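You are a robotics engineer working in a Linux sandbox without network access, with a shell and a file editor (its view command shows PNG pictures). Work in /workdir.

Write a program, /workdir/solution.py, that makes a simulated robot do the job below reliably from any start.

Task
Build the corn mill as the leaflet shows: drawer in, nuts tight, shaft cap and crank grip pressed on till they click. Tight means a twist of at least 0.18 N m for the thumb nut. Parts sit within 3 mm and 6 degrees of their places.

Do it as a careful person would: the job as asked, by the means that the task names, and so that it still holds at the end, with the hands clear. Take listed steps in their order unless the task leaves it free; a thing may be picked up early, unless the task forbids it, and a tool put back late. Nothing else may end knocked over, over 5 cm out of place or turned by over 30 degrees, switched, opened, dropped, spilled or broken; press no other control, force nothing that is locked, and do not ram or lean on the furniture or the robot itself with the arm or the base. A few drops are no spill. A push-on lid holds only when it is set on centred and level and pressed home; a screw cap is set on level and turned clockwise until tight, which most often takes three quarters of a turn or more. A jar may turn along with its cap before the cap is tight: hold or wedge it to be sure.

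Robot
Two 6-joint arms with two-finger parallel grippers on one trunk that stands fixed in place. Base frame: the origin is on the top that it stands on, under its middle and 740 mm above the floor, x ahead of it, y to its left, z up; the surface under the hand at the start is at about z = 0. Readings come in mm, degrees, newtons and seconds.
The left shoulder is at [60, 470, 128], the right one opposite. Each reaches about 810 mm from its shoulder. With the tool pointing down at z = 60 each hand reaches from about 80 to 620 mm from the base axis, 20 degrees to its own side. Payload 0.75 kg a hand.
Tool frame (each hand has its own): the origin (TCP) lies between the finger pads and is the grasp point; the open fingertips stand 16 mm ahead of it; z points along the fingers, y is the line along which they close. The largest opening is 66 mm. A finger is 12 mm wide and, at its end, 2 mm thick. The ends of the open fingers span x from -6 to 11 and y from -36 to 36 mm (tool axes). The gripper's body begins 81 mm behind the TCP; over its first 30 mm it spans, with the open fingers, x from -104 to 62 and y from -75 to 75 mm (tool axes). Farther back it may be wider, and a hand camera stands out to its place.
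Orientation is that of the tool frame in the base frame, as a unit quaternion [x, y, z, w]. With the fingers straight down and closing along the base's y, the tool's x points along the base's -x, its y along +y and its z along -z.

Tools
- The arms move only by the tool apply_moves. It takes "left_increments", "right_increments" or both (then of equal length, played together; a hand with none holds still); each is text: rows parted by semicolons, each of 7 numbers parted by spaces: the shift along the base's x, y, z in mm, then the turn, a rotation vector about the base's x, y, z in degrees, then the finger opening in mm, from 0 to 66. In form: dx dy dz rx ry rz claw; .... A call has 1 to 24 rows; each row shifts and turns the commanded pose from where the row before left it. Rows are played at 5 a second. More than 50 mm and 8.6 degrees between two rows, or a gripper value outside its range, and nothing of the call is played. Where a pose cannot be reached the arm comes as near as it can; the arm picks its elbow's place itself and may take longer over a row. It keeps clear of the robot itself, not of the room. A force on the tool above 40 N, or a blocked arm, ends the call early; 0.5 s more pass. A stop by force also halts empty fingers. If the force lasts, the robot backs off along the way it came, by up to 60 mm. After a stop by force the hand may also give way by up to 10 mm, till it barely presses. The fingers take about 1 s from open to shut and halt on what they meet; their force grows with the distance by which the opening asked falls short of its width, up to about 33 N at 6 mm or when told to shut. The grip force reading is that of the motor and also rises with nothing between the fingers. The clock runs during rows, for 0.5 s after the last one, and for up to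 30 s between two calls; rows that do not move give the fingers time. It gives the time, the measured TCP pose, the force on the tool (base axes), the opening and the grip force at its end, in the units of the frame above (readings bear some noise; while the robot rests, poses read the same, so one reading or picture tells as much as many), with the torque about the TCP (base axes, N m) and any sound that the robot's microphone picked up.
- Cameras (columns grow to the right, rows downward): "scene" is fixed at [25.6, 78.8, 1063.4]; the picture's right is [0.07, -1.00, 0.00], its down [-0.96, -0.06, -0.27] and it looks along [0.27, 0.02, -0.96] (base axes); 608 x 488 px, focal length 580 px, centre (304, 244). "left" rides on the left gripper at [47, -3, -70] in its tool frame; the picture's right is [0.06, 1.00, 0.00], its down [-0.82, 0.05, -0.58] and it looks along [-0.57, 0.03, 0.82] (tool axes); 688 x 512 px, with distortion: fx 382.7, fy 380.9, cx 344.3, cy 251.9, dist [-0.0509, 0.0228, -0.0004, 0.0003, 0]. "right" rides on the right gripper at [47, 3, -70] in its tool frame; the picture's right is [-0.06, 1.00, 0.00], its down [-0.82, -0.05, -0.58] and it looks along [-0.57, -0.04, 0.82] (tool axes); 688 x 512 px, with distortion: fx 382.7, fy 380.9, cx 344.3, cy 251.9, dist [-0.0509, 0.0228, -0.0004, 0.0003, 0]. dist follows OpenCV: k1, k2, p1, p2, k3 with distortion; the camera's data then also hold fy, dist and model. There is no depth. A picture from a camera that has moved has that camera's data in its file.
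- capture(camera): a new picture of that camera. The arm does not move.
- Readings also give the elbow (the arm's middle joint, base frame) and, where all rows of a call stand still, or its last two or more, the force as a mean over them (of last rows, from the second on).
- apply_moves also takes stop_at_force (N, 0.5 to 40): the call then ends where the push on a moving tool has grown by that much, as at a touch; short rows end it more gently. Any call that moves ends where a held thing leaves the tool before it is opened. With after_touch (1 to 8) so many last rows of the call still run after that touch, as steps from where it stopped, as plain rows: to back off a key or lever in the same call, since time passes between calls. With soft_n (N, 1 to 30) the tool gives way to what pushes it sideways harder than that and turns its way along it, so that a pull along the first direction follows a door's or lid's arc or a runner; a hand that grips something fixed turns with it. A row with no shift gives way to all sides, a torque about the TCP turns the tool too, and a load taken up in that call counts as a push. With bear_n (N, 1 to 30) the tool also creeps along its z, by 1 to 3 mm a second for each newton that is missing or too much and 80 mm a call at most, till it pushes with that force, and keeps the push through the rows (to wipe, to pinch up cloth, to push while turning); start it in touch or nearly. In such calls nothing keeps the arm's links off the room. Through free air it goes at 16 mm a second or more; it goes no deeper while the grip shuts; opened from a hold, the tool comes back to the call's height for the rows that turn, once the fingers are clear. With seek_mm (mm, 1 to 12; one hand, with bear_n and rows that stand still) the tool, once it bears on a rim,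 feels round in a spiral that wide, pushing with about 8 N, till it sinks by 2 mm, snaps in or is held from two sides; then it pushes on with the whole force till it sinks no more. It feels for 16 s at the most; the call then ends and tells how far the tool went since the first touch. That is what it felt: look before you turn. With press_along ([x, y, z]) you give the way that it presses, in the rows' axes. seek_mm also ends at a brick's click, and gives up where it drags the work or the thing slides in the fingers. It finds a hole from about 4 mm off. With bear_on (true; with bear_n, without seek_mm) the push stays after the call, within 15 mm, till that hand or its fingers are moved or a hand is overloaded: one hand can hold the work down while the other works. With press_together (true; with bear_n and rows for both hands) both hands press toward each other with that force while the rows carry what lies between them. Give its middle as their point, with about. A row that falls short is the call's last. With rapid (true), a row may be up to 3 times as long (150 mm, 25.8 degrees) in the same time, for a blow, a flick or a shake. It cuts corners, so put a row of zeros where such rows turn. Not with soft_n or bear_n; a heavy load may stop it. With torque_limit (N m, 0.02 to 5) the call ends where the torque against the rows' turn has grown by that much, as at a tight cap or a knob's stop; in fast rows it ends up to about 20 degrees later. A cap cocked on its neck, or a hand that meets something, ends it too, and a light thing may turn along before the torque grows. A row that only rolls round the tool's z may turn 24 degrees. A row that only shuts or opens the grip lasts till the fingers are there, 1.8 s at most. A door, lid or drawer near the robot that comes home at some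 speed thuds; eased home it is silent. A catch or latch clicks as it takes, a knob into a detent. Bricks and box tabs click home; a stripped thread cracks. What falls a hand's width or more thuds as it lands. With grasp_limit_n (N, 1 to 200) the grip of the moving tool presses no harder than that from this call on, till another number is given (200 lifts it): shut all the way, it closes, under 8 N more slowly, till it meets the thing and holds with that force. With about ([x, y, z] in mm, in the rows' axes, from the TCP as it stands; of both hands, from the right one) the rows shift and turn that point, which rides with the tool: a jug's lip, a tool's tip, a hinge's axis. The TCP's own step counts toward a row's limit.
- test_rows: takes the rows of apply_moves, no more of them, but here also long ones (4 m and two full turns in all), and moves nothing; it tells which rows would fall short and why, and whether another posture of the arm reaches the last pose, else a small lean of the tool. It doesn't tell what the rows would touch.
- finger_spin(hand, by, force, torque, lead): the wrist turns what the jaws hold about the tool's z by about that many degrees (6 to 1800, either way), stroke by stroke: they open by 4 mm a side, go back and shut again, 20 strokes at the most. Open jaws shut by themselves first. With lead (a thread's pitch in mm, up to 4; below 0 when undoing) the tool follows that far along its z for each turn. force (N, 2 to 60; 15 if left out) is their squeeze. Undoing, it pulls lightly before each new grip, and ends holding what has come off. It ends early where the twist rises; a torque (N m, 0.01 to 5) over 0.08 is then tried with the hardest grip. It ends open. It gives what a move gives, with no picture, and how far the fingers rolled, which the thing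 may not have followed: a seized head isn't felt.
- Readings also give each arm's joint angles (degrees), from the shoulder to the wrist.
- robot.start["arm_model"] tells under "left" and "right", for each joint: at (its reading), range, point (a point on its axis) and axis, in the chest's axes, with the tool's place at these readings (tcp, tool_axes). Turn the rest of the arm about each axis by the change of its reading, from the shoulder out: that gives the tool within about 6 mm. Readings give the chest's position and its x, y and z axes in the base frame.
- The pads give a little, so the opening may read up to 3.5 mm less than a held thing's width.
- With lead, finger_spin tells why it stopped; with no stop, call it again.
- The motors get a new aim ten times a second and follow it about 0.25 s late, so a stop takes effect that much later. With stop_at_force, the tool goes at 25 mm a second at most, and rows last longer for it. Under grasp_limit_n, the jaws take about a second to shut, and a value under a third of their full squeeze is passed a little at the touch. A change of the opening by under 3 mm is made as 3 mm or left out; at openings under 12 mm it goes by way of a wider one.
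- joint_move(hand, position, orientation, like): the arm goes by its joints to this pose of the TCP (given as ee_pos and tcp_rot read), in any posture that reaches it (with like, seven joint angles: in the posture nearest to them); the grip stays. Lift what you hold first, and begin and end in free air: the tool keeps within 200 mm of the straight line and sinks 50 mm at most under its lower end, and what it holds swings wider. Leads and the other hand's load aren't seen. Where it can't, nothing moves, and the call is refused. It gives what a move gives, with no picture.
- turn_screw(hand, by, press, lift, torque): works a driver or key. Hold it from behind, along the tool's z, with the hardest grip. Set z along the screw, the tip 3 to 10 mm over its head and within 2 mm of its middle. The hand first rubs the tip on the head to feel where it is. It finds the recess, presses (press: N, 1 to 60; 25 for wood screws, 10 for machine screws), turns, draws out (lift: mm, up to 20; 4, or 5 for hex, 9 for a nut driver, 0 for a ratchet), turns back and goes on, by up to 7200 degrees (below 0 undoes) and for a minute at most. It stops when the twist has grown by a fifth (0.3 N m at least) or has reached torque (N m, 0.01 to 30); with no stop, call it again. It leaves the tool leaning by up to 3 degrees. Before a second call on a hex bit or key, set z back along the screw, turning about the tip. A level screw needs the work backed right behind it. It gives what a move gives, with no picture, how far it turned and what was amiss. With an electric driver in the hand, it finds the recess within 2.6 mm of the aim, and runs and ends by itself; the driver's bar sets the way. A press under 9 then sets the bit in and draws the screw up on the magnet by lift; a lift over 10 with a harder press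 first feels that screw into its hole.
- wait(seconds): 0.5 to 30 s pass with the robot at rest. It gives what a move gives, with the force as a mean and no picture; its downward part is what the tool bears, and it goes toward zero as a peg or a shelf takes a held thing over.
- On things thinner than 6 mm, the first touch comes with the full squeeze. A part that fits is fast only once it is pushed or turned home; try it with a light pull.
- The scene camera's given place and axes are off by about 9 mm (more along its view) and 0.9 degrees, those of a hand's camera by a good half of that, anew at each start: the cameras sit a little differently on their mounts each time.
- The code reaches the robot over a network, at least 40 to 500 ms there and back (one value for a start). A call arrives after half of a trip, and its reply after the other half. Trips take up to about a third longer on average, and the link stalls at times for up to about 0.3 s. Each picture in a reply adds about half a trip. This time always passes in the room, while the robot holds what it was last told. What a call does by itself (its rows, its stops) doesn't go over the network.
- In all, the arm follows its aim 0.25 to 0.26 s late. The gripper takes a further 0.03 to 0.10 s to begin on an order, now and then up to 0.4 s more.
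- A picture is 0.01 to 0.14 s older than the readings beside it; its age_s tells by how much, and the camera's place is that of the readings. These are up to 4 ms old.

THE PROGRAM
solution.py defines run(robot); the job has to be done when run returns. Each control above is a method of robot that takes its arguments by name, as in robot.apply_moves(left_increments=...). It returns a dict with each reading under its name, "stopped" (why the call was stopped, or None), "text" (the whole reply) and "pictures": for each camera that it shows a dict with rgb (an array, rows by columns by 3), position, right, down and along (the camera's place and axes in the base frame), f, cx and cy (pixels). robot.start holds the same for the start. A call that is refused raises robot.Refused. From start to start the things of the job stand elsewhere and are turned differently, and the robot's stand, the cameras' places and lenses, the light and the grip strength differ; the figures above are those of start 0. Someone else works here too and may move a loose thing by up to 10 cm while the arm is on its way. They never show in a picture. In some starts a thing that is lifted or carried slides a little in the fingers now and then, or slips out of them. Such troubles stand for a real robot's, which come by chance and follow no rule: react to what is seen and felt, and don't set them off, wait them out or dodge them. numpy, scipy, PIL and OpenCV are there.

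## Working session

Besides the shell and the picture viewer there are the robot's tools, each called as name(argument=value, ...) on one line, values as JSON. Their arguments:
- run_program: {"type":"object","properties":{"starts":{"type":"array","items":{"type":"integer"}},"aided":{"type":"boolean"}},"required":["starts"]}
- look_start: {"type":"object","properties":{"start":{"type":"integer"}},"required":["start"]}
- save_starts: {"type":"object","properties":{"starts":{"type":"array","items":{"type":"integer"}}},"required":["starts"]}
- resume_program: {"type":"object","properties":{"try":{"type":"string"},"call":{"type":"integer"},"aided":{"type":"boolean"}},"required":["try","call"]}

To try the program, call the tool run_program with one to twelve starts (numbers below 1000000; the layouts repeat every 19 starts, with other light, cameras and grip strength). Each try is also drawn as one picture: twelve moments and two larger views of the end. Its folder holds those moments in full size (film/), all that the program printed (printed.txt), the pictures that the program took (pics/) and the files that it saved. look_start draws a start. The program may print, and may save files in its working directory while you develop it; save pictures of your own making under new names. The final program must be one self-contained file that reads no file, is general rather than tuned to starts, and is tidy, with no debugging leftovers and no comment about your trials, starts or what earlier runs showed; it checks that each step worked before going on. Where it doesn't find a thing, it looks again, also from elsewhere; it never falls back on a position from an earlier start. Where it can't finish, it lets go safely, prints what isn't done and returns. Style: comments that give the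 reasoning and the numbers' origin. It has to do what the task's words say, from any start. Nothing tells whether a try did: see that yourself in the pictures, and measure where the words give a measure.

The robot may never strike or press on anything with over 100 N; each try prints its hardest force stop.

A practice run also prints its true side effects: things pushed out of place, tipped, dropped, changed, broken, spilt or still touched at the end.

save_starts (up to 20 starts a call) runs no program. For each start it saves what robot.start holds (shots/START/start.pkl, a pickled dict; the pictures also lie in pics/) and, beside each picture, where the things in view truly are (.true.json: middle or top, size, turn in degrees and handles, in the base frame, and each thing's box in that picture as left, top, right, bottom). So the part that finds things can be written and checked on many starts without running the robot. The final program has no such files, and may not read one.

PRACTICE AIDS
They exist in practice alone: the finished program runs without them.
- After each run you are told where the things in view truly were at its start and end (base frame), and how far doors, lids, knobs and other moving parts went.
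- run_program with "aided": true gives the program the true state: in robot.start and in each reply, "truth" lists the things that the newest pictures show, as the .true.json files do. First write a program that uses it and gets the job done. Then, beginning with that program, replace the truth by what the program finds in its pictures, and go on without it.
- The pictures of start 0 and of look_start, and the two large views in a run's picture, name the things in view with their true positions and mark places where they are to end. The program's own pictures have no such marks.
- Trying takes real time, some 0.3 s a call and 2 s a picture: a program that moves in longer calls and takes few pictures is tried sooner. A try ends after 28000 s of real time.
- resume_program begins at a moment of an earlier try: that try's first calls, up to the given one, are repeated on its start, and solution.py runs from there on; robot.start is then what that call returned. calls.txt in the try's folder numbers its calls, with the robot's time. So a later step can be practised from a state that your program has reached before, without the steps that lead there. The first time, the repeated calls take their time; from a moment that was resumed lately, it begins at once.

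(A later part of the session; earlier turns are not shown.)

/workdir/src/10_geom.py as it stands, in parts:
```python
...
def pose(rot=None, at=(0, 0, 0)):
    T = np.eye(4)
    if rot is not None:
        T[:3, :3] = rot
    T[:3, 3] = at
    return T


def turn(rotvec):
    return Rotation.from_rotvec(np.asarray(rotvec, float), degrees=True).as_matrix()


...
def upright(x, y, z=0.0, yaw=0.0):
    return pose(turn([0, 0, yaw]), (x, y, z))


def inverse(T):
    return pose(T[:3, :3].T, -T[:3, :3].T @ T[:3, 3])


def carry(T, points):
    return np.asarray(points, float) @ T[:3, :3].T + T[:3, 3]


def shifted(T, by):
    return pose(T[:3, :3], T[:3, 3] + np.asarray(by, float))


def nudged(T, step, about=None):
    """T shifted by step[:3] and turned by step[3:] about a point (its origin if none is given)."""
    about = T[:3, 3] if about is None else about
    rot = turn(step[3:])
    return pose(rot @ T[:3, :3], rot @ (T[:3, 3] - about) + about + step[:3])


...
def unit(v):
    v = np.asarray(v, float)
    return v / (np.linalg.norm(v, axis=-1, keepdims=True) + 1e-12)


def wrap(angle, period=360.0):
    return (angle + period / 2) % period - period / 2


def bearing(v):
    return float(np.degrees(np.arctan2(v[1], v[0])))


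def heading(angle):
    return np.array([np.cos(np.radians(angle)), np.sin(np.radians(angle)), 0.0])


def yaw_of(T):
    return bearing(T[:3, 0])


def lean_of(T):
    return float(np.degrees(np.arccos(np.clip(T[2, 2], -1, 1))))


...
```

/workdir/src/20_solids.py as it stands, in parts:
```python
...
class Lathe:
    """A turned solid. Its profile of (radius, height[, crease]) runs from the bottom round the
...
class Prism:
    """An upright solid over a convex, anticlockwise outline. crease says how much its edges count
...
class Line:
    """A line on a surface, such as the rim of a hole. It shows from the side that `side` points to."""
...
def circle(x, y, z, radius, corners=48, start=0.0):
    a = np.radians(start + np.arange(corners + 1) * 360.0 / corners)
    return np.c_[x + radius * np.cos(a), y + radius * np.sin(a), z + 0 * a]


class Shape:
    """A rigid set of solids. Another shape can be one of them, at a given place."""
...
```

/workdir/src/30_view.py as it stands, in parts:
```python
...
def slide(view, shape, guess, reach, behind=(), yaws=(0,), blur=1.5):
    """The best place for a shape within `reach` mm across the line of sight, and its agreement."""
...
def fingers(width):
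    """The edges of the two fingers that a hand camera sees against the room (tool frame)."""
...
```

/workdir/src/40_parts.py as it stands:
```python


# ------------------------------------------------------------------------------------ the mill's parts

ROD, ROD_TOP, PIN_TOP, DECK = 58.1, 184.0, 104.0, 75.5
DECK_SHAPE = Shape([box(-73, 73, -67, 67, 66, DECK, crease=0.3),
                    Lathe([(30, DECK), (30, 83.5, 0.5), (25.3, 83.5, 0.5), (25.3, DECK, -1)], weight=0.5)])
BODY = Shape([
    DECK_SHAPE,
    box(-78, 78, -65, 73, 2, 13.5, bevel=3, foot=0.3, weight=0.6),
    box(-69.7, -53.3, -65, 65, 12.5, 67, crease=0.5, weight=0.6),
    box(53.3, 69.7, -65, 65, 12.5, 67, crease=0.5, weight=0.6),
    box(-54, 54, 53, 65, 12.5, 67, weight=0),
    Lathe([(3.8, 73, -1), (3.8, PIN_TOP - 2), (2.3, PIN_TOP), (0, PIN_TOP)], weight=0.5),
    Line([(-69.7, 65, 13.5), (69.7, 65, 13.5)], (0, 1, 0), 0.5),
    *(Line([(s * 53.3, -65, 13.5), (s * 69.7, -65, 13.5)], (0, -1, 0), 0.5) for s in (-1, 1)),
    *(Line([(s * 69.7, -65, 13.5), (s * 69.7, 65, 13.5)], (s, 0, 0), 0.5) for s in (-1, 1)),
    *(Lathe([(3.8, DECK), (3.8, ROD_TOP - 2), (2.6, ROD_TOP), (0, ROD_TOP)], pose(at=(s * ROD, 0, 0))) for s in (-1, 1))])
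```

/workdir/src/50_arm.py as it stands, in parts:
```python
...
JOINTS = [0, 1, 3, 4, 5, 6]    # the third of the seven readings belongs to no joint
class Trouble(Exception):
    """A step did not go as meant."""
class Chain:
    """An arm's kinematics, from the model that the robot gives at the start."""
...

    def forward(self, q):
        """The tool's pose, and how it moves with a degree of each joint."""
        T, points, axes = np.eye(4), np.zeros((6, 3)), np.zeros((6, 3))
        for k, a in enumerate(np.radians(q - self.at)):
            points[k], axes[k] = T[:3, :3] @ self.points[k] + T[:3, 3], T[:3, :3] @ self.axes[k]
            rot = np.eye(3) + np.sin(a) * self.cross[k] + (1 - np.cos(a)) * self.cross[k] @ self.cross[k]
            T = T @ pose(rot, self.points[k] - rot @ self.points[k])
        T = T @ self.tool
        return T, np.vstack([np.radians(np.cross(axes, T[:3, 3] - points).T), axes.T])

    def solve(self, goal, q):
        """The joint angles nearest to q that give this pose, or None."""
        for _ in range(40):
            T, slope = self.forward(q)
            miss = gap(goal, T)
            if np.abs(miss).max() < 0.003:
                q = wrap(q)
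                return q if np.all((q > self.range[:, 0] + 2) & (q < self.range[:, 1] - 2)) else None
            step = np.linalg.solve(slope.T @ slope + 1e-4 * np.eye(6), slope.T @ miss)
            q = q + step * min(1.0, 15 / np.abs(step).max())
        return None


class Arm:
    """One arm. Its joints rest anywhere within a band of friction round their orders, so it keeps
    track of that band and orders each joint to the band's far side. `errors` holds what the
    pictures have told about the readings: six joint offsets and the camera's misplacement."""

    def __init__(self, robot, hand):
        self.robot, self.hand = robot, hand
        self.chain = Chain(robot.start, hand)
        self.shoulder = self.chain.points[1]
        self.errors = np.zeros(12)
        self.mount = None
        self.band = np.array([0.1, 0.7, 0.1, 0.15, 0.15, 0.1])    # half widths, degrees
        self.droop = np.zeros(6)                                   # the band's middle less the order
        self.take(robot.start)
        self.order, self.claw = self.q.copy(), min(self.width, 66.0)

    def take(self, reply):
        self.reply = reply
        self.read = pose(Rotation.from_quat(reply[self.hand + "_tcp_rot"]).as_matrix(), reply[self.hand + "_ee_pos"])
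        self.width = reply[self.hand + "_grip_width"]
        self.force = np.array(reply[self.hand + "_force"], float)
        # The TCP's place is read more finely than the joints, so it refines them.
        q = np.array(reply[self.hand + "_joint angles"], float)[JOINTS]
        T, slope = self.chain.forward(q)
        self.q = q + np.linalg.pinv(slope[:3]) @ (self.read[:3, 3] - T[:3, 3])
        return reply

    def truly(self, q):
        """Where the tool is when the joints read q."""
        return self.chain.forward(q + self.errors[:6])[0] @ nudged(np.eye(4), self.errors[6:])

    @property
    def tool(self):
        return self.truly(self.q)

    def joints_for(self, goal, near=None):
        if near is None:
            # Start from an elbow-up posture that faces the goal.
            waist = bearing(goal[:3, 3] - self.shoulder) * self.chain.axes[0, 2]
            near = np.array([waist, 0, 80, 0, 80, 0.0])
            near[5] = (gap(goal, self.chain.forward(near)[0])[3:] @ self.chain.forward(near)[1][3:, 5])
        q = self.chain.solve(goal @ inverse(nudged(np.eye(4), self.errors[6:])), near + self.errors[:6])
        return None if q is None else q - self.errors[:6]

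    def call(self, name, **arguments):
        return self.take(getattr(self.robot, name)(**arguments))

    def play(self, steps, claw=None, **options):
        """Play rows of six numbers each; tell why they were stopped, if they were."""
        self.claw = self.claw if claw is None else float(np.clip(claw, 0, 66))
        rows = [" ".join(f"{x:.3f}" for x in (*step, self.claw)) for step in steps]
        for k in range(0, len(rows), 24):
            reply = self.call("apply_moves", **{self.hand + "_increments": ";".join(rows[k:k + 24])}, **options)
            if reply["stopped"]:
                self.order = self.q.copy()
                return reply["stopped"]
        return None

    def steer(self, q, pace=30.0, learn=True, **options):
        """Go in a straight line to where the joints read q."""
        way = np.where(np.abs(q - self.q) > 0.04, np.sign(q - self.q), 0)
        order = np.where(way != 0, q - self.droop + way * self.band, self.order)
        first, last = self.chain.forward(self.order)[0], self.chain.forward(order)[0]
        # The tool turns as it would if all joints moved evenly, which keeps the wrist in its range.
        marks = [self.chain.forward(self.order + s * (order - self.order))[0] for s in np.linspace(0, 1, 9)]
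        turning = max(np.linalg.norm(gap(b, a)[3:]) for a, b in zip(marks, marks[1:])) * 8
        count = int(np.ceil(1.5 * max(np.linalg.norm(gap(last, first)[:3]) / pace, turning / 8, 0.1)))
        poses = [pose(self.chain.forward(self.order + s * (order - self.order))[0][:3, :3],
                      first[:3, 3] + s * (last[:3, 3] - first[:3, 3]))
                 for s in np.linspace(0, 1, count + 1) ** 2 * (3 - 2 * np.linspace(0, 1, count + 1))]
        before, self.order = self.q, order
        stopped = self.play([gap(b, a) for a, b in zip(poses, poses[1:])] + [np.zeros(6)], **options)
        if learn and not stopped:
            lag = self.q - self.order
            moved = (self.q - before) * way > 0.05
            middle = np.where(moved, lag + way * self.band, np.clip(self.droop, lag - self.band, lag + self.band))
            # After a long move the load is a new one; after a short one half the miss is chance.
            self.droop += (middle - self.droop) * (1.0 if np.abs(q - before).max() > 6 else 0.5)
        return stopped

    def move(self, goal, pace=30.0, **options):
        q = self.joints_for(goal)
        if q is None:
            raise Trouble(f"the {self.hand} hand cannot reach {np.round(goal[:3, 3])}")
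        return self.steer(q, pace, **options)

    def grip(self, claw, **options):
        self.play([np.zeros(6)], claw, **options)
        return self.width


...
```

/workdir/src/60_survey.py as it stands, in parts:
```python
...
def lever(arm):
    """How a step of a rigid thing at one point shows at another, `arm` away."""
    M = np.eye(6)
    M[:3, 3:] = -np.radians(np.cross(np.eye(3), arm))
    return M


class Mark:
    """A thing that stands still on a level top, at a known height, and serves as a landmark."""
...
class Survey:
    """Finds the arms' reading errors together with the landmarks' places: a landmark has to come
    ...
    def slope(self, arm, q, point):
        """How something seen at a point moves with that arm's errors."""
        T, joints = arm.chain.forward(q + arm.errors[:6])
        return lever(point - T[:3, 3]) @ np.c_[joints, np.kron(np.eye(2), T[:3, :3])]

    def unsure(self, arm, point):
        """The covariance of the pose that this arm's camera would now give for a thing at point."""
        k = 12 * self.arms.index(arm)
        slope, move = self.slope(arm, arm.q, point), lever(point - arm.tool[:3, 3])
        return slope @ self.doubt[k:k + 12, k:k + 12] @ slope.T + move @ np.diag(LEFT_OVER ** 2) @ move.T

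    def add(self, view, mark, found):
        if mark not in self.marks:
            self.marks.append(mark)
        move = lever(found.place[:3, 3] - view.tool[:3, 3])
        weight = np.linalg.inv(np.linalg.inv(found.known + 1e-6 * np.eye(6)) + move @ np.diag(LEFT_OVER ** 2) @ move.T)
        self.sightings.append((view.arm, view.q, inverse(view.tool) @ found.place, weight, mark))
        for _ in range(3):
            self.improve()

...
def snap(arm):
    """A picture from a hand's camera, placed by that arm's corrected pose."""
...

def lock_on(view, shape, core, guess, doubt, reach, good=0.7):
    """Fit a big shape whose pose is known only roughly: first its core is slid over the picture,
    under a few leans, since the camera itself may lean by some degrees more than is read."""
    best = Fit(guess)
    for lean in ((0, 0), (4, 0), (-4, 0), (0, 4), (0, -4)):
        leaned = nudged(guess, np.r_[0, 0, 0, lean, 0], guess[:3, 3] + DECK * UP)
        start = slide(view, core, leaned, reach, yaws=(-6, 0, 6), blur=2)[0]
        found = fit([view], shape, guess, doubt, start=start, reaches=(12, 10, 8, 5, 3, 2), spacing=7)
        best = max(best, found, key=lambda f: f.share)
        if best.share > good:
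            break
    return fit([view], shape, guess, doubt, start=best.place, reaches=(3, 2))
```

View /tmp/a.png

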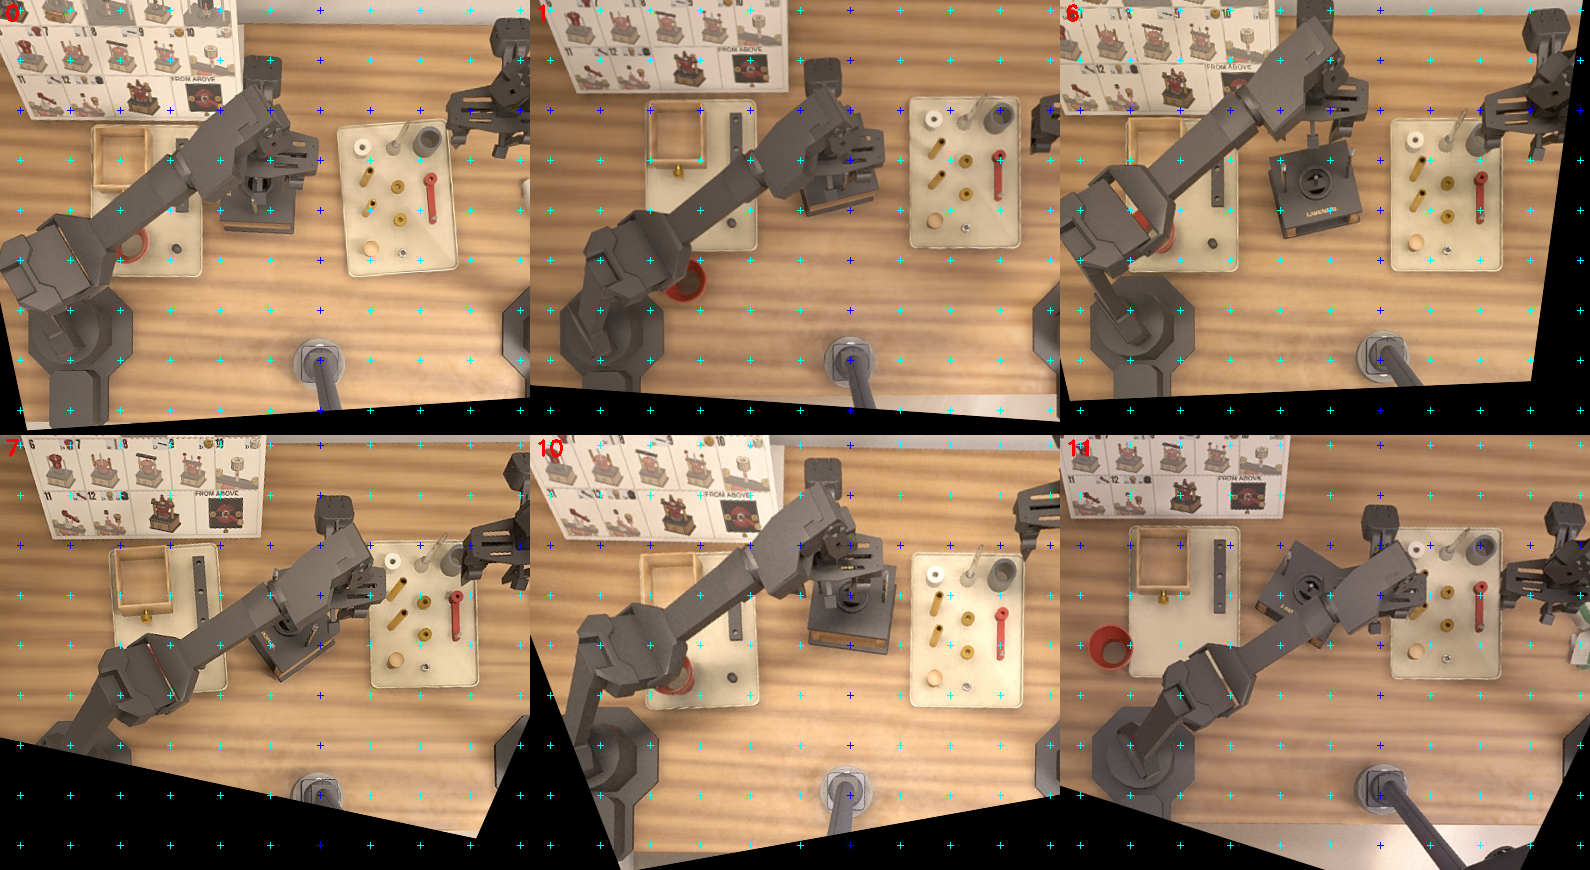

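```bash
cd /workdir
cat >> src/40_parts.py <<'E'


def tube(radius, bore, height):
    return Lathe([(bore, 0, -1), (radius, 0), (radius, height, 0.5), (bore, height, 0.7), (bore, 0, -1)])


def pointing(at, yaw, lean=0.0, toward=None):
    """A tool pose with the fingers down and the camera looking along the bearing yaw. The
    fingertips are then swung out by lean, toward that bearing unless another is given."""
    out = heading(yaw if toward is None else toward)
    return pose(turn(lean * np.cross(out, UP)) @ turn([0, 0, yaw]) @ np.diag([-1.0, 1.0, -1.0]), at)


def pinch(at, yaw, lean=0.0, toward=None):
    """The tool pose that has the middle of the fingertips' ends at a point."""
    return pointing(at, yaw, lean, toward) @ pose(at=(-3.5, 0, -16))


def round_holds(tips, step=15, leans=(0, 12, 24)):
    """Ways to take a turned part, with the fingertips `tips` above its foot. A leaning hand
    turns about a point 6 mm up the pads, so that they stay on the part."""
    return [pinch((0, 0, tips + 6), yaw, lean) @ pose(at=(0, 0, 6)) for lean in leans for yaw in range(0, 360, step)]


class Kind:
    """What is known of a part: its shape (origin at its foot, as it stands in the mill), the room
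    that it takes (blocks: x, y, half length, half width, corner radius, top), the width at
    which it is held, the tool poses that hold it, and the turn after which it is the same again."""

    def __init__(self, name, shape, blocks, width=0.0, holds=(), period=360.0):
        self.name, self.shape, self.width, self.holds, self.period = name, shape, width, holds, period
        self.blocks = np.array(blocks, float).reshape(-1, 6)
        self.height = self.blocks[:, 5].max()


def turned(name, solid, width, holds, period=15.0):
    return Kind(name, Shape([solid]), [(0, 0, 0, 0, *solid.rz.max(axis=0))], width, holds, period)


MILL = Kind("mill body", BODY, [(0, 4, 75, 66, 3, 13.5), (0, 0, 72, 66, 1, DECK), (0, 0, 0, 0, 30, 83.5),
                                (0, 0, 0, 0, 3.8, PIN_TOP), (ROD, 0, 0, 0, 3.8, ROD_TOP), (-ROD, 0, 0, 0, 3.8, ROD_TOP)])
DRAWER = Kind("drawer", Shape([
    box(-51, 51, -48, 70.5, 0, 49, bevel=1.2, crease=0.2, foot=0.6),
    Line([(-47, -44, 49), (47, -44, 49), (47, 66.5, 49), (-47, 66.5, 49), (-47, -44, 49)], weight=0.5),
    Lathe([(4.5, 0), (4.5, 9, -1), (11, 11), (11, 19, 0.3), (8, 22), (0, 22)], pose(turn([90, 0, 0]), (0, -48, 25)))]),
    [(0, 11, 50, 58, 1, 49), (0, -59, 0, 0, 11, 36)], 4.0,
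    [pinch((side * 23, -46, 25), 90 + side * 90) for side in (-1, 1)])
SPRING = turned("spring", Lathe([(5.1, 0, -1), (6.9, 0), (7.9, 1), (7.9, 13), (6.9, 14), (5.1, 13, 0.7), (5.1, 0, -1)]),
                15.8, round_holds(5))
SHAFT = Kind("burr shaft", Shape([Lathe([(0, 0), (15, 0), (8.4, 27, 0.5), (4.75, 27, -1), (4.75, 100.7), (3.9, 100.7, -1),
                                         (3.9, 115), (2.8, 115, -1), (2.8, 124.5), (1.8, 126), (0, 126)])]),
             [(0, 0, 0, 0, 15, 27), (0, 0, 0, 0, 4.8, 126)], 7.2, round_holds(102.5), 15.0)
RING = turned("ring burr", tube(23.8, 16, 40), 47.6, round_holds(31))
HOPPER = Kind("hopper", Shape([Lathe([(24.1, 0, -1), (27.4, 0), (27.4, 32, -1), (43.2, 62), (43.2, 64, 0.3), (40.4, 64, 0.5),
                                      (24.1, 34, 0.5), (24.1, 0, -1)])]),
              [(0, 0, 0, 0, 43.2, 64)], 3.0,
              [pinch(heading(side) * 32.5 + 46 * UP, side + way, 27, side + 180) for side in range(0, 360, 15) for way in (-90, 90)], 15.0)
PILLAR = turned("pillar", tube(7.9, 5.2, 78), 15.8, round_holds(61))
BRIDGE = Kind("bridge", Shape([box(-72, 72, -12, 12, 0, 12, crease=0.3, foot=0.6), Line(circle(0, 0, 12, 5.7)),
                               Line(circle(ROD, 0, 12, 4.9)), Line(circle(-ROD, 0, 12, 4.9))]),
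              [(0, 0, 71, 11, 1, 12)], 24.0, [pinch((0, 0, 2.5), yaw) for yaw in (0, 180)], 180.0)
NUT = turned("thumb nut", tube(12.4, 4.1, 16), 25.0, round_holds(5))
COLLAR = turned("collar", tube(16.7, 5.4, 22), 33.4, round_holds(8))
CRANK = Kind("crank", Shape([
    Lathe([(0, 0), (10.7, 0), (10.7, 16, 0.4), (0, 16)]), Line(circle(0, 0, 16, 4.46, 6)),
    Prism([(5, 6.7), (5, -6.7)] + [(81 + 6.7 * np.sin(a), -6.7 * np.cos(a)) for a in np.radians(range(0, 181, 30))],
          0, 8.4, bevel=0.8, foot=0.6),
    Lathe([(3.8, 8.4), (3.8, 23), (3.1, 24), (0, 24)], pose(at=(79.5, 0, 0)))]),
    [(0, 0, 0, 0, 10.7, 16), (43, 0, 38, 0, 6.7, 8.4), (79.5, 0, 0, 0, 3.8, 24)], 21.4,
    [pinch((0, 0, 3.5), yaw) for yaw in (0, 180)])
GRIP = turned("crank grip", Lathe([(0, 0), (10.9, 0), (10.9, 18, -1), (15, 22), (15, 32, 0.3), (9, 37), (0, 37)]),
              30.0, round_holds(19))
CAP = turned("shaft cap", Lathe([(0, 0), (8.9, 0), (8.9, 13.2), (5, 17), (0, 17)]), 17.8, round_holds(4.5))


def tray(name, rim):
    """A tray of 300 x 220 mm with round corners; its floor is 4 mm above the table."""
    def border(inset, z):
        return np.vstack([circle(x * 132, y * 92, z, 18 - inset, 16, a)[:5] for x, y, a in
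                          ((1, 1, 0), (-1, 1, 90), (-1, -1, 180), (1, -1, 270))] + [(150 - inset, 92, z)])
    return Kind(name, Shape([Line(border(0, rim - 1))]), [(0, 0, 132, 92, 18, rim)], period=180.0)


BURR_TRAY, DRAWER_TRAY = tray("burr tray", 20), tray("drawer tray", 12)
TRAY_FLOOR = 4.0
E
python3 - <<'E'
s=open('/workdir/src/50_arm.py').read()
s=s[:s.index("class Arm:")]
s=s.replace('''    def forward(self, q):
        """The tool's pose, and how it moves with a degree of each joint."""
''','''    def forward(self, q):
        """The tool's pose, how it moves with a degree of each joint, and where the joints are."""
''').replace("axes.T])\n","axes.T]), points\n").replace("T, slope = self.forward(q)","T, slope, _ = self.forward(q)")
s+='''class Arm:
    """One arm. Its joints rest anywhere within a band of friction round their orders, so it keeps
    track of that band and orders each joint to the band's far side. `errors` holds what the
    pictures have told about the readings: six joint offsets and the camera's misplacement."""

    def __init__(self, robot, hand):
        self.robot, self.hand = robot, hand
        self.chain = Chain(robot.start, hand)
        self.shoulder = self.chain.points[1]
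        self.errors = np.zeros(12)
        self.mount = None                                         # the camera's pose in the tool frame
        self.held, self.hold = None, None                         # a thing, and its pose in the tool frame
        self.band = np.array([0.1, 0.7, 0.1, 0.15, 0.15, 0.1])    # half widths, degrees
        self.droop = np.zeros(6)                                  # the band's middle less the order
        self.take(robot.start)
        self.order, self.claw = self.q.copy(), min(self.width, 66.0)

    def take(self, reply):
        self.reply = reply
        self.read = pose(Rotation.from_quat(reply[self.hand + "_tcp_rot"]).as_matrix(), reply[self.hand + "_ee_pos"])
        self.width = reply[self.hand + "_grip_width"]
        self.force = np.array(reply[self.hand + "_force"], float)
        # The TCP's place is read more finely than the joints, so it refines them.
        q = np.array(reply[self.hand + "_joint angles"], float)[JOINTS]
        T, slope, _ = self.chain.forward(q)
        self.q = q + np.linalg.pinv(slope[:3]) @ (self.read[:3, 3] - T[:3, 3])
        return reply

    def truly(self, q):
        """Where the tool is when the joints read q."""
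        return self.chain.forward(q + self.errors[:6])[0] @ nudged(np.eye(4), self.errors[6:])

    @property
    def tool(self):
        return self.truly(self.q)

    def range_to(self, point):
        return float(np.linalg.norm((point - self.shoulder)[:2]))

    def joints_for(self, goal, stretch=594.0):
        """The readings at which the tool has this pose, or None. The wrist, 200 mm behind the TCP,
        is kept within `stretch` of the shoulder; the straight arm would give 606 mm."""
        wrist = carry(goal, (0, 0, -200))
        if np.linalg.norm(wrist - self.shoulder) > stretch or self.range_to(wrist) < 110:
            return None
        # Start from an elbow-up posture that faces the goal.
        near = np.array([bearing(wrist - self.shoulder) * self.chain.axes[0, 2], 0, 80, 0, 80, 0.0])
        T, slope, _ = self.chain.forward(near)
        near[5] = gap(goal, T)[3:] @ slope[3:, 5]
        q = self.chain.solve(goal @ inverse(nudged(np.eye(4), self.errors[6:])), near)
        if q is None:
            return None
        q = q - self.errors[:6]
        inside = np.all((q > self.chain.range[:, 0] + 4) & (q < self.chain.range[:, 1] - 4))
        return q if inside and q[4] > 15 else None

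    def call(self, name, **arguments):
        return self.take(getattr(self.robot, name)(**arguments))

    def play(self, steps, claw=None, **options):
        """Play rows of six numbers each; tell why they were stopped, if they were."""
        self.claw = self.claw if claw is None else float(np.clip(claw, 0, 66))
        rows = [" ".join(f"{x:.3f}" for x in (*step, self.claw)) for step in steps]
        for k in range(0, len(rows), 24):
            reply = self.call("apply_moves", **{self.hand + "_increments": ";".join(rows[k:k + 24])}, **options)
            if reply["stopped"]:
                self.order = self.q.copy()
                return reply["stopped"]
        return None

    def between(self, a, b, shares):
        """Poses on the way from joints a to joints b. The TCP goes straight, and the tool turns as
        it would if all joints moved evenly, which keeps the wrist within its range."""
        first, last = (self.chain.forward(q)[0][:3, 3] for q in (a, b))
        return [pose(self.chain.forward(a + s * (b - a))[0][:3, :3], first + s * (last - first)) for s in shares]

    def steer(self, q, pace=45.0, learn=True, **options):
        """Go to where the joints read q, easing in and out, by `pace` mm a row at most."""
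        way = np.where(np.abs(q - self.q) > 0.04, np.sign(q - self.q), 0)
        order = np.where(way != 0, q - self.droop + way * self.band, self.order)
        marks = self.between(self.order, order, np.linspace(0, 1, 9))
        steps = np.array([gap(b, a) for a, b in zip(marks, marks[1:])]).reshape(8, 2, 3)
        length, angle = 8 * np.linalg.norm(steps, axis=2).max(axis=0)
        s = np.linspace(0, 1, 2 + int(1.5 * max(length / pace, angle / 8.2)))
        poses = self.between(self.order, order, s * s * (3 - 2 * s))
        before, self.order = self.q, order
        stopped = self.play([gap(b, a) for a, b in zip(poses, poses[1:])] + [np.zeros(6)], **options)
        if learn and not stopped:
            self.learn(before, way)
        return stopped

    def learn(self, before, way):
        lag = self.q - self.order
        moved = (self.q - before) * way > 0.05
        middle = np.where(moved, lag + way * self.band, np.clip(self.droop, lag - self.band, lag + self.band))
        # After a long move the load is a new one; after a short one half the miss is chance.
        self.droop = self.droop + (middle - self.droop) * (1.0 if np.abs(self.q - before).max() > 6 else 0.5)

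    def move(self, goal, pace=45.0, **options):
        q = self.joints_for(goal, 601.0)
        if q is None:
            raise Trouble(f"the {self.hand} hand cannot reach {np.round(goal[:3, 3])}")
        return self.steer(q, pace, **options)

    def go(self, goal, pace=45.0, **options):
        """A move that has to run to its end."""
        stopped = self.move(goal, pace, **options)
        if stopped:
            raise Trouble(f"the {self.hand} hand was stopped: {stopped}")

    def settle(self, goal, point=(0, 0, 0), within=0.6, tries=6):
        """Creep up to a pose till a point of the tool frame is that near its place, sideways."""
        for _ in range(tries):
            miss = carry(goal, point) - carry(self.tool, point)
            if np.hypot(*miss[:2]) < within and abs(miss[2]) < 1 + within and np.abs(gap(goal, self.tool)[3:]).max() < 0.4 + within / 2:
                break
            self.go(goal, 20)

    def lower(self, goal, step=3.0, give=4.0):
        """Go down to a pose in short steps. Tell how far above it the tool was held up: the arm
        gives by about 0.5 mm a newton, so a lag of `give` mm is a light push."""
        height = self.tool[2, 3] - goal[2, 3]
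        while True:
            height = max(height - step, -give - 1)
            before, droop = self.q, self.droop
            self.go(shifted(goal, height * UP), 12)
            left = self.tool[2, 3] - goal[2, 3]
            if left - height > 2:
                self.droop = droop
            if left - height > give or left < -give / 2 or height <= -give - 1:
                return left

    def relax(self):
        """Stop pushing: order the joints to where they are."""
        poses = self.between(self.order, self.q - self.droop, (0, 0.5, 1))
        self.order = self.q - self.droop
        self.play([gap(b, a) for a, b in zip(poses, poses[1:])])

    def grip(self, claw):
        self.play([np.zeros(6)], claw)
        return self.width
'''
s=s.replace('''                q = wrap(q)
                return q if np.all((q > self.range[:, 0] + 2) & (q < self.range[:, 1] - 2)) else None
''','''                return wrap(q)
''')
open('/workdir/src/50_arm.py','w').write(s)
s=open('/workdir/src/60_survey.py').read()
s=s.replace("T, joints = arm.chain.forward","T, joints, _ = arm.chain.forward")
open('/workdir/src/60_survey.py','w').write(s)
E
cat > src/55_room.py <<'E'


# -------------------------------------------------------------------------------------- clearance

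class Thing:
    """One real part or tray: where it was last seen, and whether it sits in the mill."""

    def __init__(self, kind, place=None):
        self.kind, self.place, self.fitted = kind, place, False

    @property
    def at(self):
        return self.place[:3, 3]

    def seen_as(self):
        return self.kind.shape.at(self.place)

    def blocks(self, place=None):
        """The room that it takes: rows of x, y, yaw, half length, half width, radius and top."""
        place = self.place if place is None else place
        b = self.kind.blocks
        if lean_of(place) > 20:
            # Lying, it is covered by discs.
            p = carry(place, skin(self.kind))
            return np.c_[p[:, :2], np.zeros((len(p), 3)), np.full(len(p), 4.0), p[:, 2]]
        p = carry(place, np.c_[b[:, :2], b[:, 5]])
        return np.c_[p[:, :2], np.full(len(b), yaw_of(place)), b[:, 2:5], p[:, 2]]


def skin(kind):
    """Points round a part's blocks, at its foot and at their tops."""
    out = []
    for x, y, a, b, r, top in kind.blocks:
        us, vs = (np.linspace(-h, h, 1 + int(np.ceil(h / 6))) for h in (a, b))
        edge = [(u, v) for u in us for v in vs if abs(u) == a or abs(v) == b]
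        ring = circle(0, 0, 0, r, max(4, int(r / 1.5)))[:-1, :2]
        flat = (np.array(edge)[:, None] + ring).reshape(-1, 2) + (x, y)
        out += [np.c_[flat, np.full(len(flat), z)] for z in (0, top)]
    return np.vstack(out)


def hand_skin(width):
    """Points on the underside of a hand (tool frame): the wedge-shaped fingers, the rail that
    they run on, the housing beyond it and the camera before it."""
    def sheet(x0, x1, y, z):
        return [(u, v, z) for u in np.linspace(x0, x1, 1 + int((x1 - x0) / 9)) for v in np.linspace(-y, y, 1 + int(y / 4.5))]
    points = sheet(-35, 30, 76, -81) + sheet(-105, -35, 30, -81) + sheet(36, 63, 16, -58)
    for up in (0, 5, 10, 17, 25, 35, 45, 55, 70, 85):
        for x in np.linspace(max(-2 - 0.37 * up, -30), min(9 + 0.22 * up, 25), 3 + up // 15):
            points += [(x, side * (width / 2 + y), 16 - up) for side in (-1, 1) for y in (0, min(2 + 0.44 * up, 38))]
    return np.array(points)


def room(points, blocks):
    """How far points stay clear of blocks (below 0: they cut into them)."""
    if not len(blocks):
        return np.inf
    d = points[:, None, :2] - blocks[:, :2]
    c, s = np.cos(np.radians(blocks[:, 2])), np.sin(np.radians(blocks[:, 2]))
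    u = np.abs(d[..., 0] * c + d[..., 1] * s) - blocks[:, 3]
    v = np.abs(d[..., 1] * c - d[..., 0] * s) - blocks[:, 4]
    beside = np.hypot(np.maximum(u, 0), np.maximum(v, 0)) + np.minimum(np.maximum(u, v), 0) - blocks[:, 5]
    return float(np.maximum(beside, points[:, None, 2] - blocks[:, 6]).min())


def arm_room(arm, q, blocks):
    """The same for the wrist and the forearm, taken as 45 mm thick round their middle line."""
    T, _, joints = arm.chain.forward(q + arm.errors[:6])
    line = np.vstack([np.linspace(joints[2], joints[4], 12), np.linspace(joints[4], carry(T, (0, 0, -130)), 4)])
    return room(line, blocks) - 45
E
```

```text
(no output)
```

```bash
cd /workdir; cat > src/70_bench.py <<'E'


# ---------------------------------------------------------------------- looking, taking and putting

def doubt_at(place, pivot, along, about):
    """The covariance of a pose that may be off along and about the axes of `pivot`."""
    M = lever(place[:3, 3] - pivot[:3, 3]) @ np.kron(np.eye(2), pivot[:3, :3])
    return M @ np.diag(np.r_[along, about] ** 2.0) @ M.T


def levelled(place, z=None):
    return upright(*place[:2, 3], place[2, 3] if z is None else z, yaw_of(place))


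class Bench:
    """The two arms and all that stands between them."""

    def __init__(self, robot):
        self.left, self.right = Arm(robot, "left"), Arm(robot, "right")
        self.survey = Survey([self.left, self.right])
        self.mill, self.mark = Thing(MILL), None
        self.trays = [Thing(BURR_TRAY), Thing(DRAWER_TRAY)]
        self.parts = []

    # What is in the way

    def blocks(self, *without):
        rows = [[(0, 0, 0, 0, 0, 52, 70), (-15, 0, 0, 0, 0, 40, 700)]]    # the camera's mast
        rows += [[(*arm.shoulder[:2], 0, 0, 0, 105, 40), (*arm.shoulder[:2], 0, 0, 0, 70, 170)] for arm in (self.left, self.right)]
        tray = self.trays[1].place
        if tray is not None:
            # The leaflet stands just behind the drawer's tray and leans back.
            back = heading(wrap(yaw_of(tray), 180))
            rows.append([(*(tray[:3, 3] + (212 + 0.25 * z) * back)[:2], bearing(back), 50, 230, 0, z + 60) for z in range(0, 300, 60)])
        held = (self.left.held, self.right.held)
        rows += [t.blocks() for t in [self.mill] + self.trays + self.parts if t.place is not None and t not in without + held]
        return np.vstack(rows)

    def floor(self, point):
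        """The height of what a thing stands on there."""
        on_tray = any(room(np.array([[*point[:2], -50.0]]), t.blocks()) < -3 for t in self.trays if t.place is not None)
        return TRAY_FLOOR if on_tray else 0.0

    def clear(self, arm, tool, width, blocks, load=None):
        """How much room a hand at this pose would have; far below 0 if it is out of reach."""
        q = arm.joints_for(tool)
        if q is None:
            return -999.0
        points = carry(tool, hand_skin(width))
        if load is not None:
            points = np.vstack([points, carry(tool, load)])
        near = blocks[np.hypot(*(blocks[:, :2] - tool[:2, 3]).T) < 190 + blocks[:, 3:6].sum(axis=1)]
        return min(room(points, near), arm_room(arm, q, blocks))

    def travel(self, arm, goal, claw=None, without=()):
        """Go up, over and down to a pose, as low as leaves a finger's width of room on the way."""
        start, blocks = arm.tool, self.blocks(*without)
        load = None if arm.held is None else carry(arm.hold, skin(arm.held.kind))
        width = max(arm.width, claw or 0)
        best = None
        for height in np.arange(min(start[2, 3], goal[2, 3]), 400, 15):
            ends = [self.raised(arm, T, height) for T in (start, goal)]
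            if any(T is None for T in ends):
                continue
            a, b = (arm.joints_for(T, 601.0) + arm.errors[:6] for T in ends)
            count = 3 + int(max(np.linalg.norm(gap(*ends)[:3]) / 22, abs(a[5] - b[5]) / 15))
            space = 12.0
            for T in arm.between(a, b, np.linspace(0, 1, count)[1:-1]):
                lowest = carry(T, (0, 0, 16) if load is None else load).reshape(-1, 3)[:, 2].min()
                space = min(space, lowest, self.clear(arm, T, width, blocks, load))
                if best and space < best[0]:
                    break
            if best is None or space > best[0]:
                best = (space, ends)
            if space >= 12:
                break
        if best is None or best[0] < 1:
            raise Trouble(f"the {arm.hand} hand has no free way to {np.round(goal[:3, 3])}")
        pace = 45 if arm.held is None else 32
        if np.abs(gap(best[1][0], start)).max() > 4:
            arm.go(best[1][0], pace)
        if np.abs(gap(best[1][1], goal)).max() > 4:
            arm.go(best[1][1], pace, claw=claw)
        arm.go(goal, pace, claw=claw)

    @staticmethod
    def raised(arm, tool, height):
        """That pose at no less than this height, drawn toward the shoulder as far as reach demands."""
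        up = shifted(tool, max(0.0, height - tool[2, 3]) * UP)
        inward = unit((arm.shoulder - tool[:3, 3]) * (1, 1, 0))
        for back in range(0, 60, 10):
            if arm.joints_for(shifted(up, back * inward), 601.0 if up[2, 3] == tool[2, 3] else 594.0) is not None:
                return shifted(up, back * inward)
        return None

    def park(self, arm):
        side = np.sign(arm.shoulder[1])
        self.travel(arm, pointing((270, 330 * side, 200), -35 * side))

    # Looking

    def screens(self, view, *without):
        """The shapes that may hide something in this picture."""
        for arm in (self.left, self.right):
            if arm.held is not None:
                arm.held.place = arm.tool @ arm.hold
        things = [t for t in [self.mill] + self.parts if t.place is not None and t not in without]
        return [t.seen_as() for t in things if np.linalg.norm((t.at - view.eye)[:2]) < 320 and (t.fitted or t is self.mill or t is view.arm.held)]

    def put_mill(self, place):
        for part in self.parts:
            if part.fitted:
                part.place = place @ inverse(self.mill.place) @ part.place
        self.mill.place = place

    def sight_mill(self, view, loose=False):
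        """Measure the mill's body in a picture. That also teaches the arm its reading errors.
        Tell whether it was there."""
        guess, behind = self.mill.place, self.screens(view, self.mill)
        doubt = 4 * self.survey.unsure(view.arm, guess[:3, 3]) + np.diag([1.5, 1.5, 0.5, 0.2, 0.2, 1.0]) ** 2
        found = Fit(guess) if loose else fit([view], BODY, guess, doubt, behind, (8, 5, 3, 2))
        if found.share < 0.6:
            found = lock_on(view, BODY, DECK_SHAPE, guess, doubt + np.diag([30, 30, 0, 0, 0, 10]) ** 2, 45, behind)
        note("mill", found.share, found.count, gap(found.place, guess), view=view, items=[(BODY, found.place, behind)])
        if found.share < 0.55 or found.count < 50:
            return False
        off = gap(found.place, guess)
        if self.mark is None or off @ np.linalg.solve(doubt, off) > 12:
            self.mark = Mark(levelled(found.place, 0.0))    # it stands somewhere new
        self.survey.add(view, self.mark, found)
        self.put_mill(self.mark.place)
        # Take the picture as made from just where it agrees with the mill.
        view.tool = self.mill.place @ inverse(found.place) @ view.tool
        view.place = view.tool @ view.arm.mount
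        view.arm.trim = view.tool @ inverse(view.arm.truly(view.q))
        return True

    def sight(self, view, thing, reach=14.0):
        """Measure a loose thing that is about where it was seen last."""
        guess = thing.place
        behind = self.screens(view, thing)
        yaws = (0,) if thing.kind.period < 20 else (-5, 0, 5)
        start = slide(view, thing.kind.shape, guess, reach, behind, yaws)[0]
        doubt = self.survey.unsure(view.arm, guess[:3, 3]) + np.diag([reach, reach, 0.5, 0.3, 0.3, 6.0]) ** 2
        found = fit([view], thing.kind.shape, guess, doubt, behind, (6, 4, 3, 2), start)
        note("sight " + thing.kind.name, found.share, found.count, gap(found.place, guess), view=view, items=[(thing.kind.shape, found.place, behind)])
        if found.share < 0.5 or found.count < 12:
            return False
        thing.place = pose(nudged(guess, np.r_[0, 0, 0, 0, 0, gap(found.place, guess)[5]])[:3, :3], found.place[:3, 3])
        return True

    def sight_held(self, view):
        """Measure how the held thing lies between the fingers."""
        arm = view.arm
        shape, guess = arm.held.kind.shape, view.tool @ arm.hold
        pads = view.tool @ pose(at=(3, 0, 10))
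        found = fit([view], shape, guess, doubt_at(guess, pads, (2.0, 0.7, 1.2), (1.0, 2.0, 1.0)), reaches=(8, 5, 3, 2, 2))
        if found.share < 0.65:
            # It may have slid or swung in the grip.
            wide = doubt_at(guess, pads, (5.0, 1.0, 6.0), (2.0, 10.0, 3.0))
            for angle in (0, -6, 6, -14, 14):
                swung = nudged(guess, np.r_[0, 0, 0, angle * pads[:3, 1]], pads[:3, 3])
                other = fit([view], shape, guess, wide, reaches=(8, 5, 3, 2, 2), start=slide(view, shape, swung, 10)[0])
                if other.share > found.share + 0.08:
                    found = other
        note("held " + arm.held.kind.name, found.share, found.count, arm.width, gap(inverse(view.tool) @ found.place, arm.hold), view=view, items=[(shape, found.place, ())])
        if found.share < 0.35:
            raise Trouble(f"the {arm.held.kind.name} is not seen between the fingers")
        arm.hold = inverse(view.tool) @ found.place

    # Taking and putting

    @staticmethod
    def opening(kind):
        return min(66.0, kind.width + 18)

    def awkwardness(self, arm, tool, rise, width, blocks):
        """What speaks against working at this pose and `rise` above it."""
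        space = min(self.clear(arm, shifted(tool, z * UP), width, blocks) for z in (0, rise))
        if space < 1:
            return np.inf
        q = arm.joints_for(tool)
        stretch = np.linalg.norm(carry(tool, (0, 0, rise * tool[2, 2] - 200)) - arm.shoulder)
        return 2 * max(0, 10 - space) + abs(q[5]) / 25 + abs(q[3]) / 6 + max(0, stretch - 560) / 3 + (180 - lean_of(tool)) / 3

    def choose(self, arm, thing, places, rise, extra=None):
        """The best way to hold a thing, given where it is and the places where it may go."""
        kind, blocks = thing.kind, self.blocks(thing, *self.trays)
        costs, best = {}, (np.inf, None, None)
        for hold in kind.holds:
            tool = thing.place @ hold
            if (180 - lean_of(tool)) / 1.5 > best[0]:
                continue
            first = self.awkwardness(arm, tool, self.hover(thing, tool), self.opening(kind), blocks)
            for place in places if first < best[0] else ():
                tool = place @ hold
                key = tuple(np.round(tool[:3].ravel(), 1))
                if key not in costs:
                    costs[key] = self.awkwardness(arm, tool, rise, kind.width + 8, blocks) + (extra(tool) if extra else 0)
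                if first + costs[key] < best[0]:
                    best = (first + costs[key], hold, place)
        if best[1] is None:
            raise Trouble(f"the {arm.hand} hand finds no way to take the {kind.name}")
        return best[1:]

    @staticmethod
    def hover(thing, tool):
        """How far above its hold a hand waits, with the fingertips just over the thing's top."""
        return thing.blocks()[:, 6].max() + 14 - carry(tool, (3.5, 0, 16))[2]

    def pick(self, arm, thing, hold):
        kind = thing.kind
        rise = self.hover(thing, thing.place @ hold)
        self.travel(arm, shifted(thing.place @ hold, rise * UP), self.opening(kind))
        if not self.sight(snap(arm), thing):
            thing.place = None
            raise Trouble(f"the {kind.name} is no longer where it was")
        goal = thing.place @ hold
        arm.settle(shifted(goal, (rise - 6) * UP), (0, 0, 16), 1.5, 3)
        arm.go(shifted(goal, 3 * UP), 12)
        arm.settle(goal, (0, 0, 16), 0.9, 4)
        width = arm.grip(0)
        if not kind.width - 4.5 < width < kind.width + 5 or width < 0.8:
            arm.grip(self.opening(kind))
            arm.go(shifted(goal, rise * UP), 20)
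            thing.place = None
            raise Trouble(f"the fingers closed to {width:.1f} mm on the {kind.name}")
        # Closing centres the thing between the pads.
        arm.held, arm.hold = thing, inverse(arm.tool) @ thing.place
        arm.hold[1, 3] = inverse(hold)[1, 3]
        arm.go(shifted(goal, 22 * UP), 15)

    def let_go(self, arm, rise, by=9.0):
        thing = arm.held
        thing.place = arm.tool @ arm.hold
        arm.relax()
        arm.grip(thing.kind.width + by)
        arm.held = None
        arm.go(shifted(arm.tool, rise * UP), 20)

    def put(self, arm, place):
        """Stand the held thing on the table."""
        thing = arm.held
        self.travel(arm, shifted(place, 14 * UP) @ inverse(arm.hold))
        self.sight_held(snap(arm))
        goal = place @ inverse(arm.hold)
        arm.go(shifted(goal, 5 * UP), 15)
        arm.lower(goal, 2.5, 3.0)
        self.let_go(arm, self.hover(thing, goal))
        thing.place = levelled(thing.place, place[2, 3])
E
python3 - <<'E'
s=open('/workdir/src/60_survey.py').read()
s=s.replace("def lock_on(view, shape, core, guess, doubt, reach, good=0.7):","def lock_on(view, shape, core, guess, doubt, reach, behind=(), good=0.7):")
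s=s.replace("slide(view, core, leaned, reach, yaws=(-6, 0, 6), blur=2)","slide(view, core, leaned, reach, behind, (-6, 0, 6), 2)")
s=s.replace("doubt, start=start, reaches=(12, 10, 8, 5, 3, 2), spacing=7)","doubt, behind, (12, 10, 8, 5, 3, 2), start, 7)")
s=s.replace("doubt, start=best.place, reaches=(3, 2))","doubt, behind, (3, 2), best.place)")
s=s.replace("self.sightings.append((view.arm, view.q, inverse(view.tool) @ found.place, weight, mark))","self.sightings.append((view.arm, view.q, inverse(view.tool) @ found.place, weight, mark))")
open('/workdir/src/60_survey.py','w').write(s)
E
```

```text
(no output)
```

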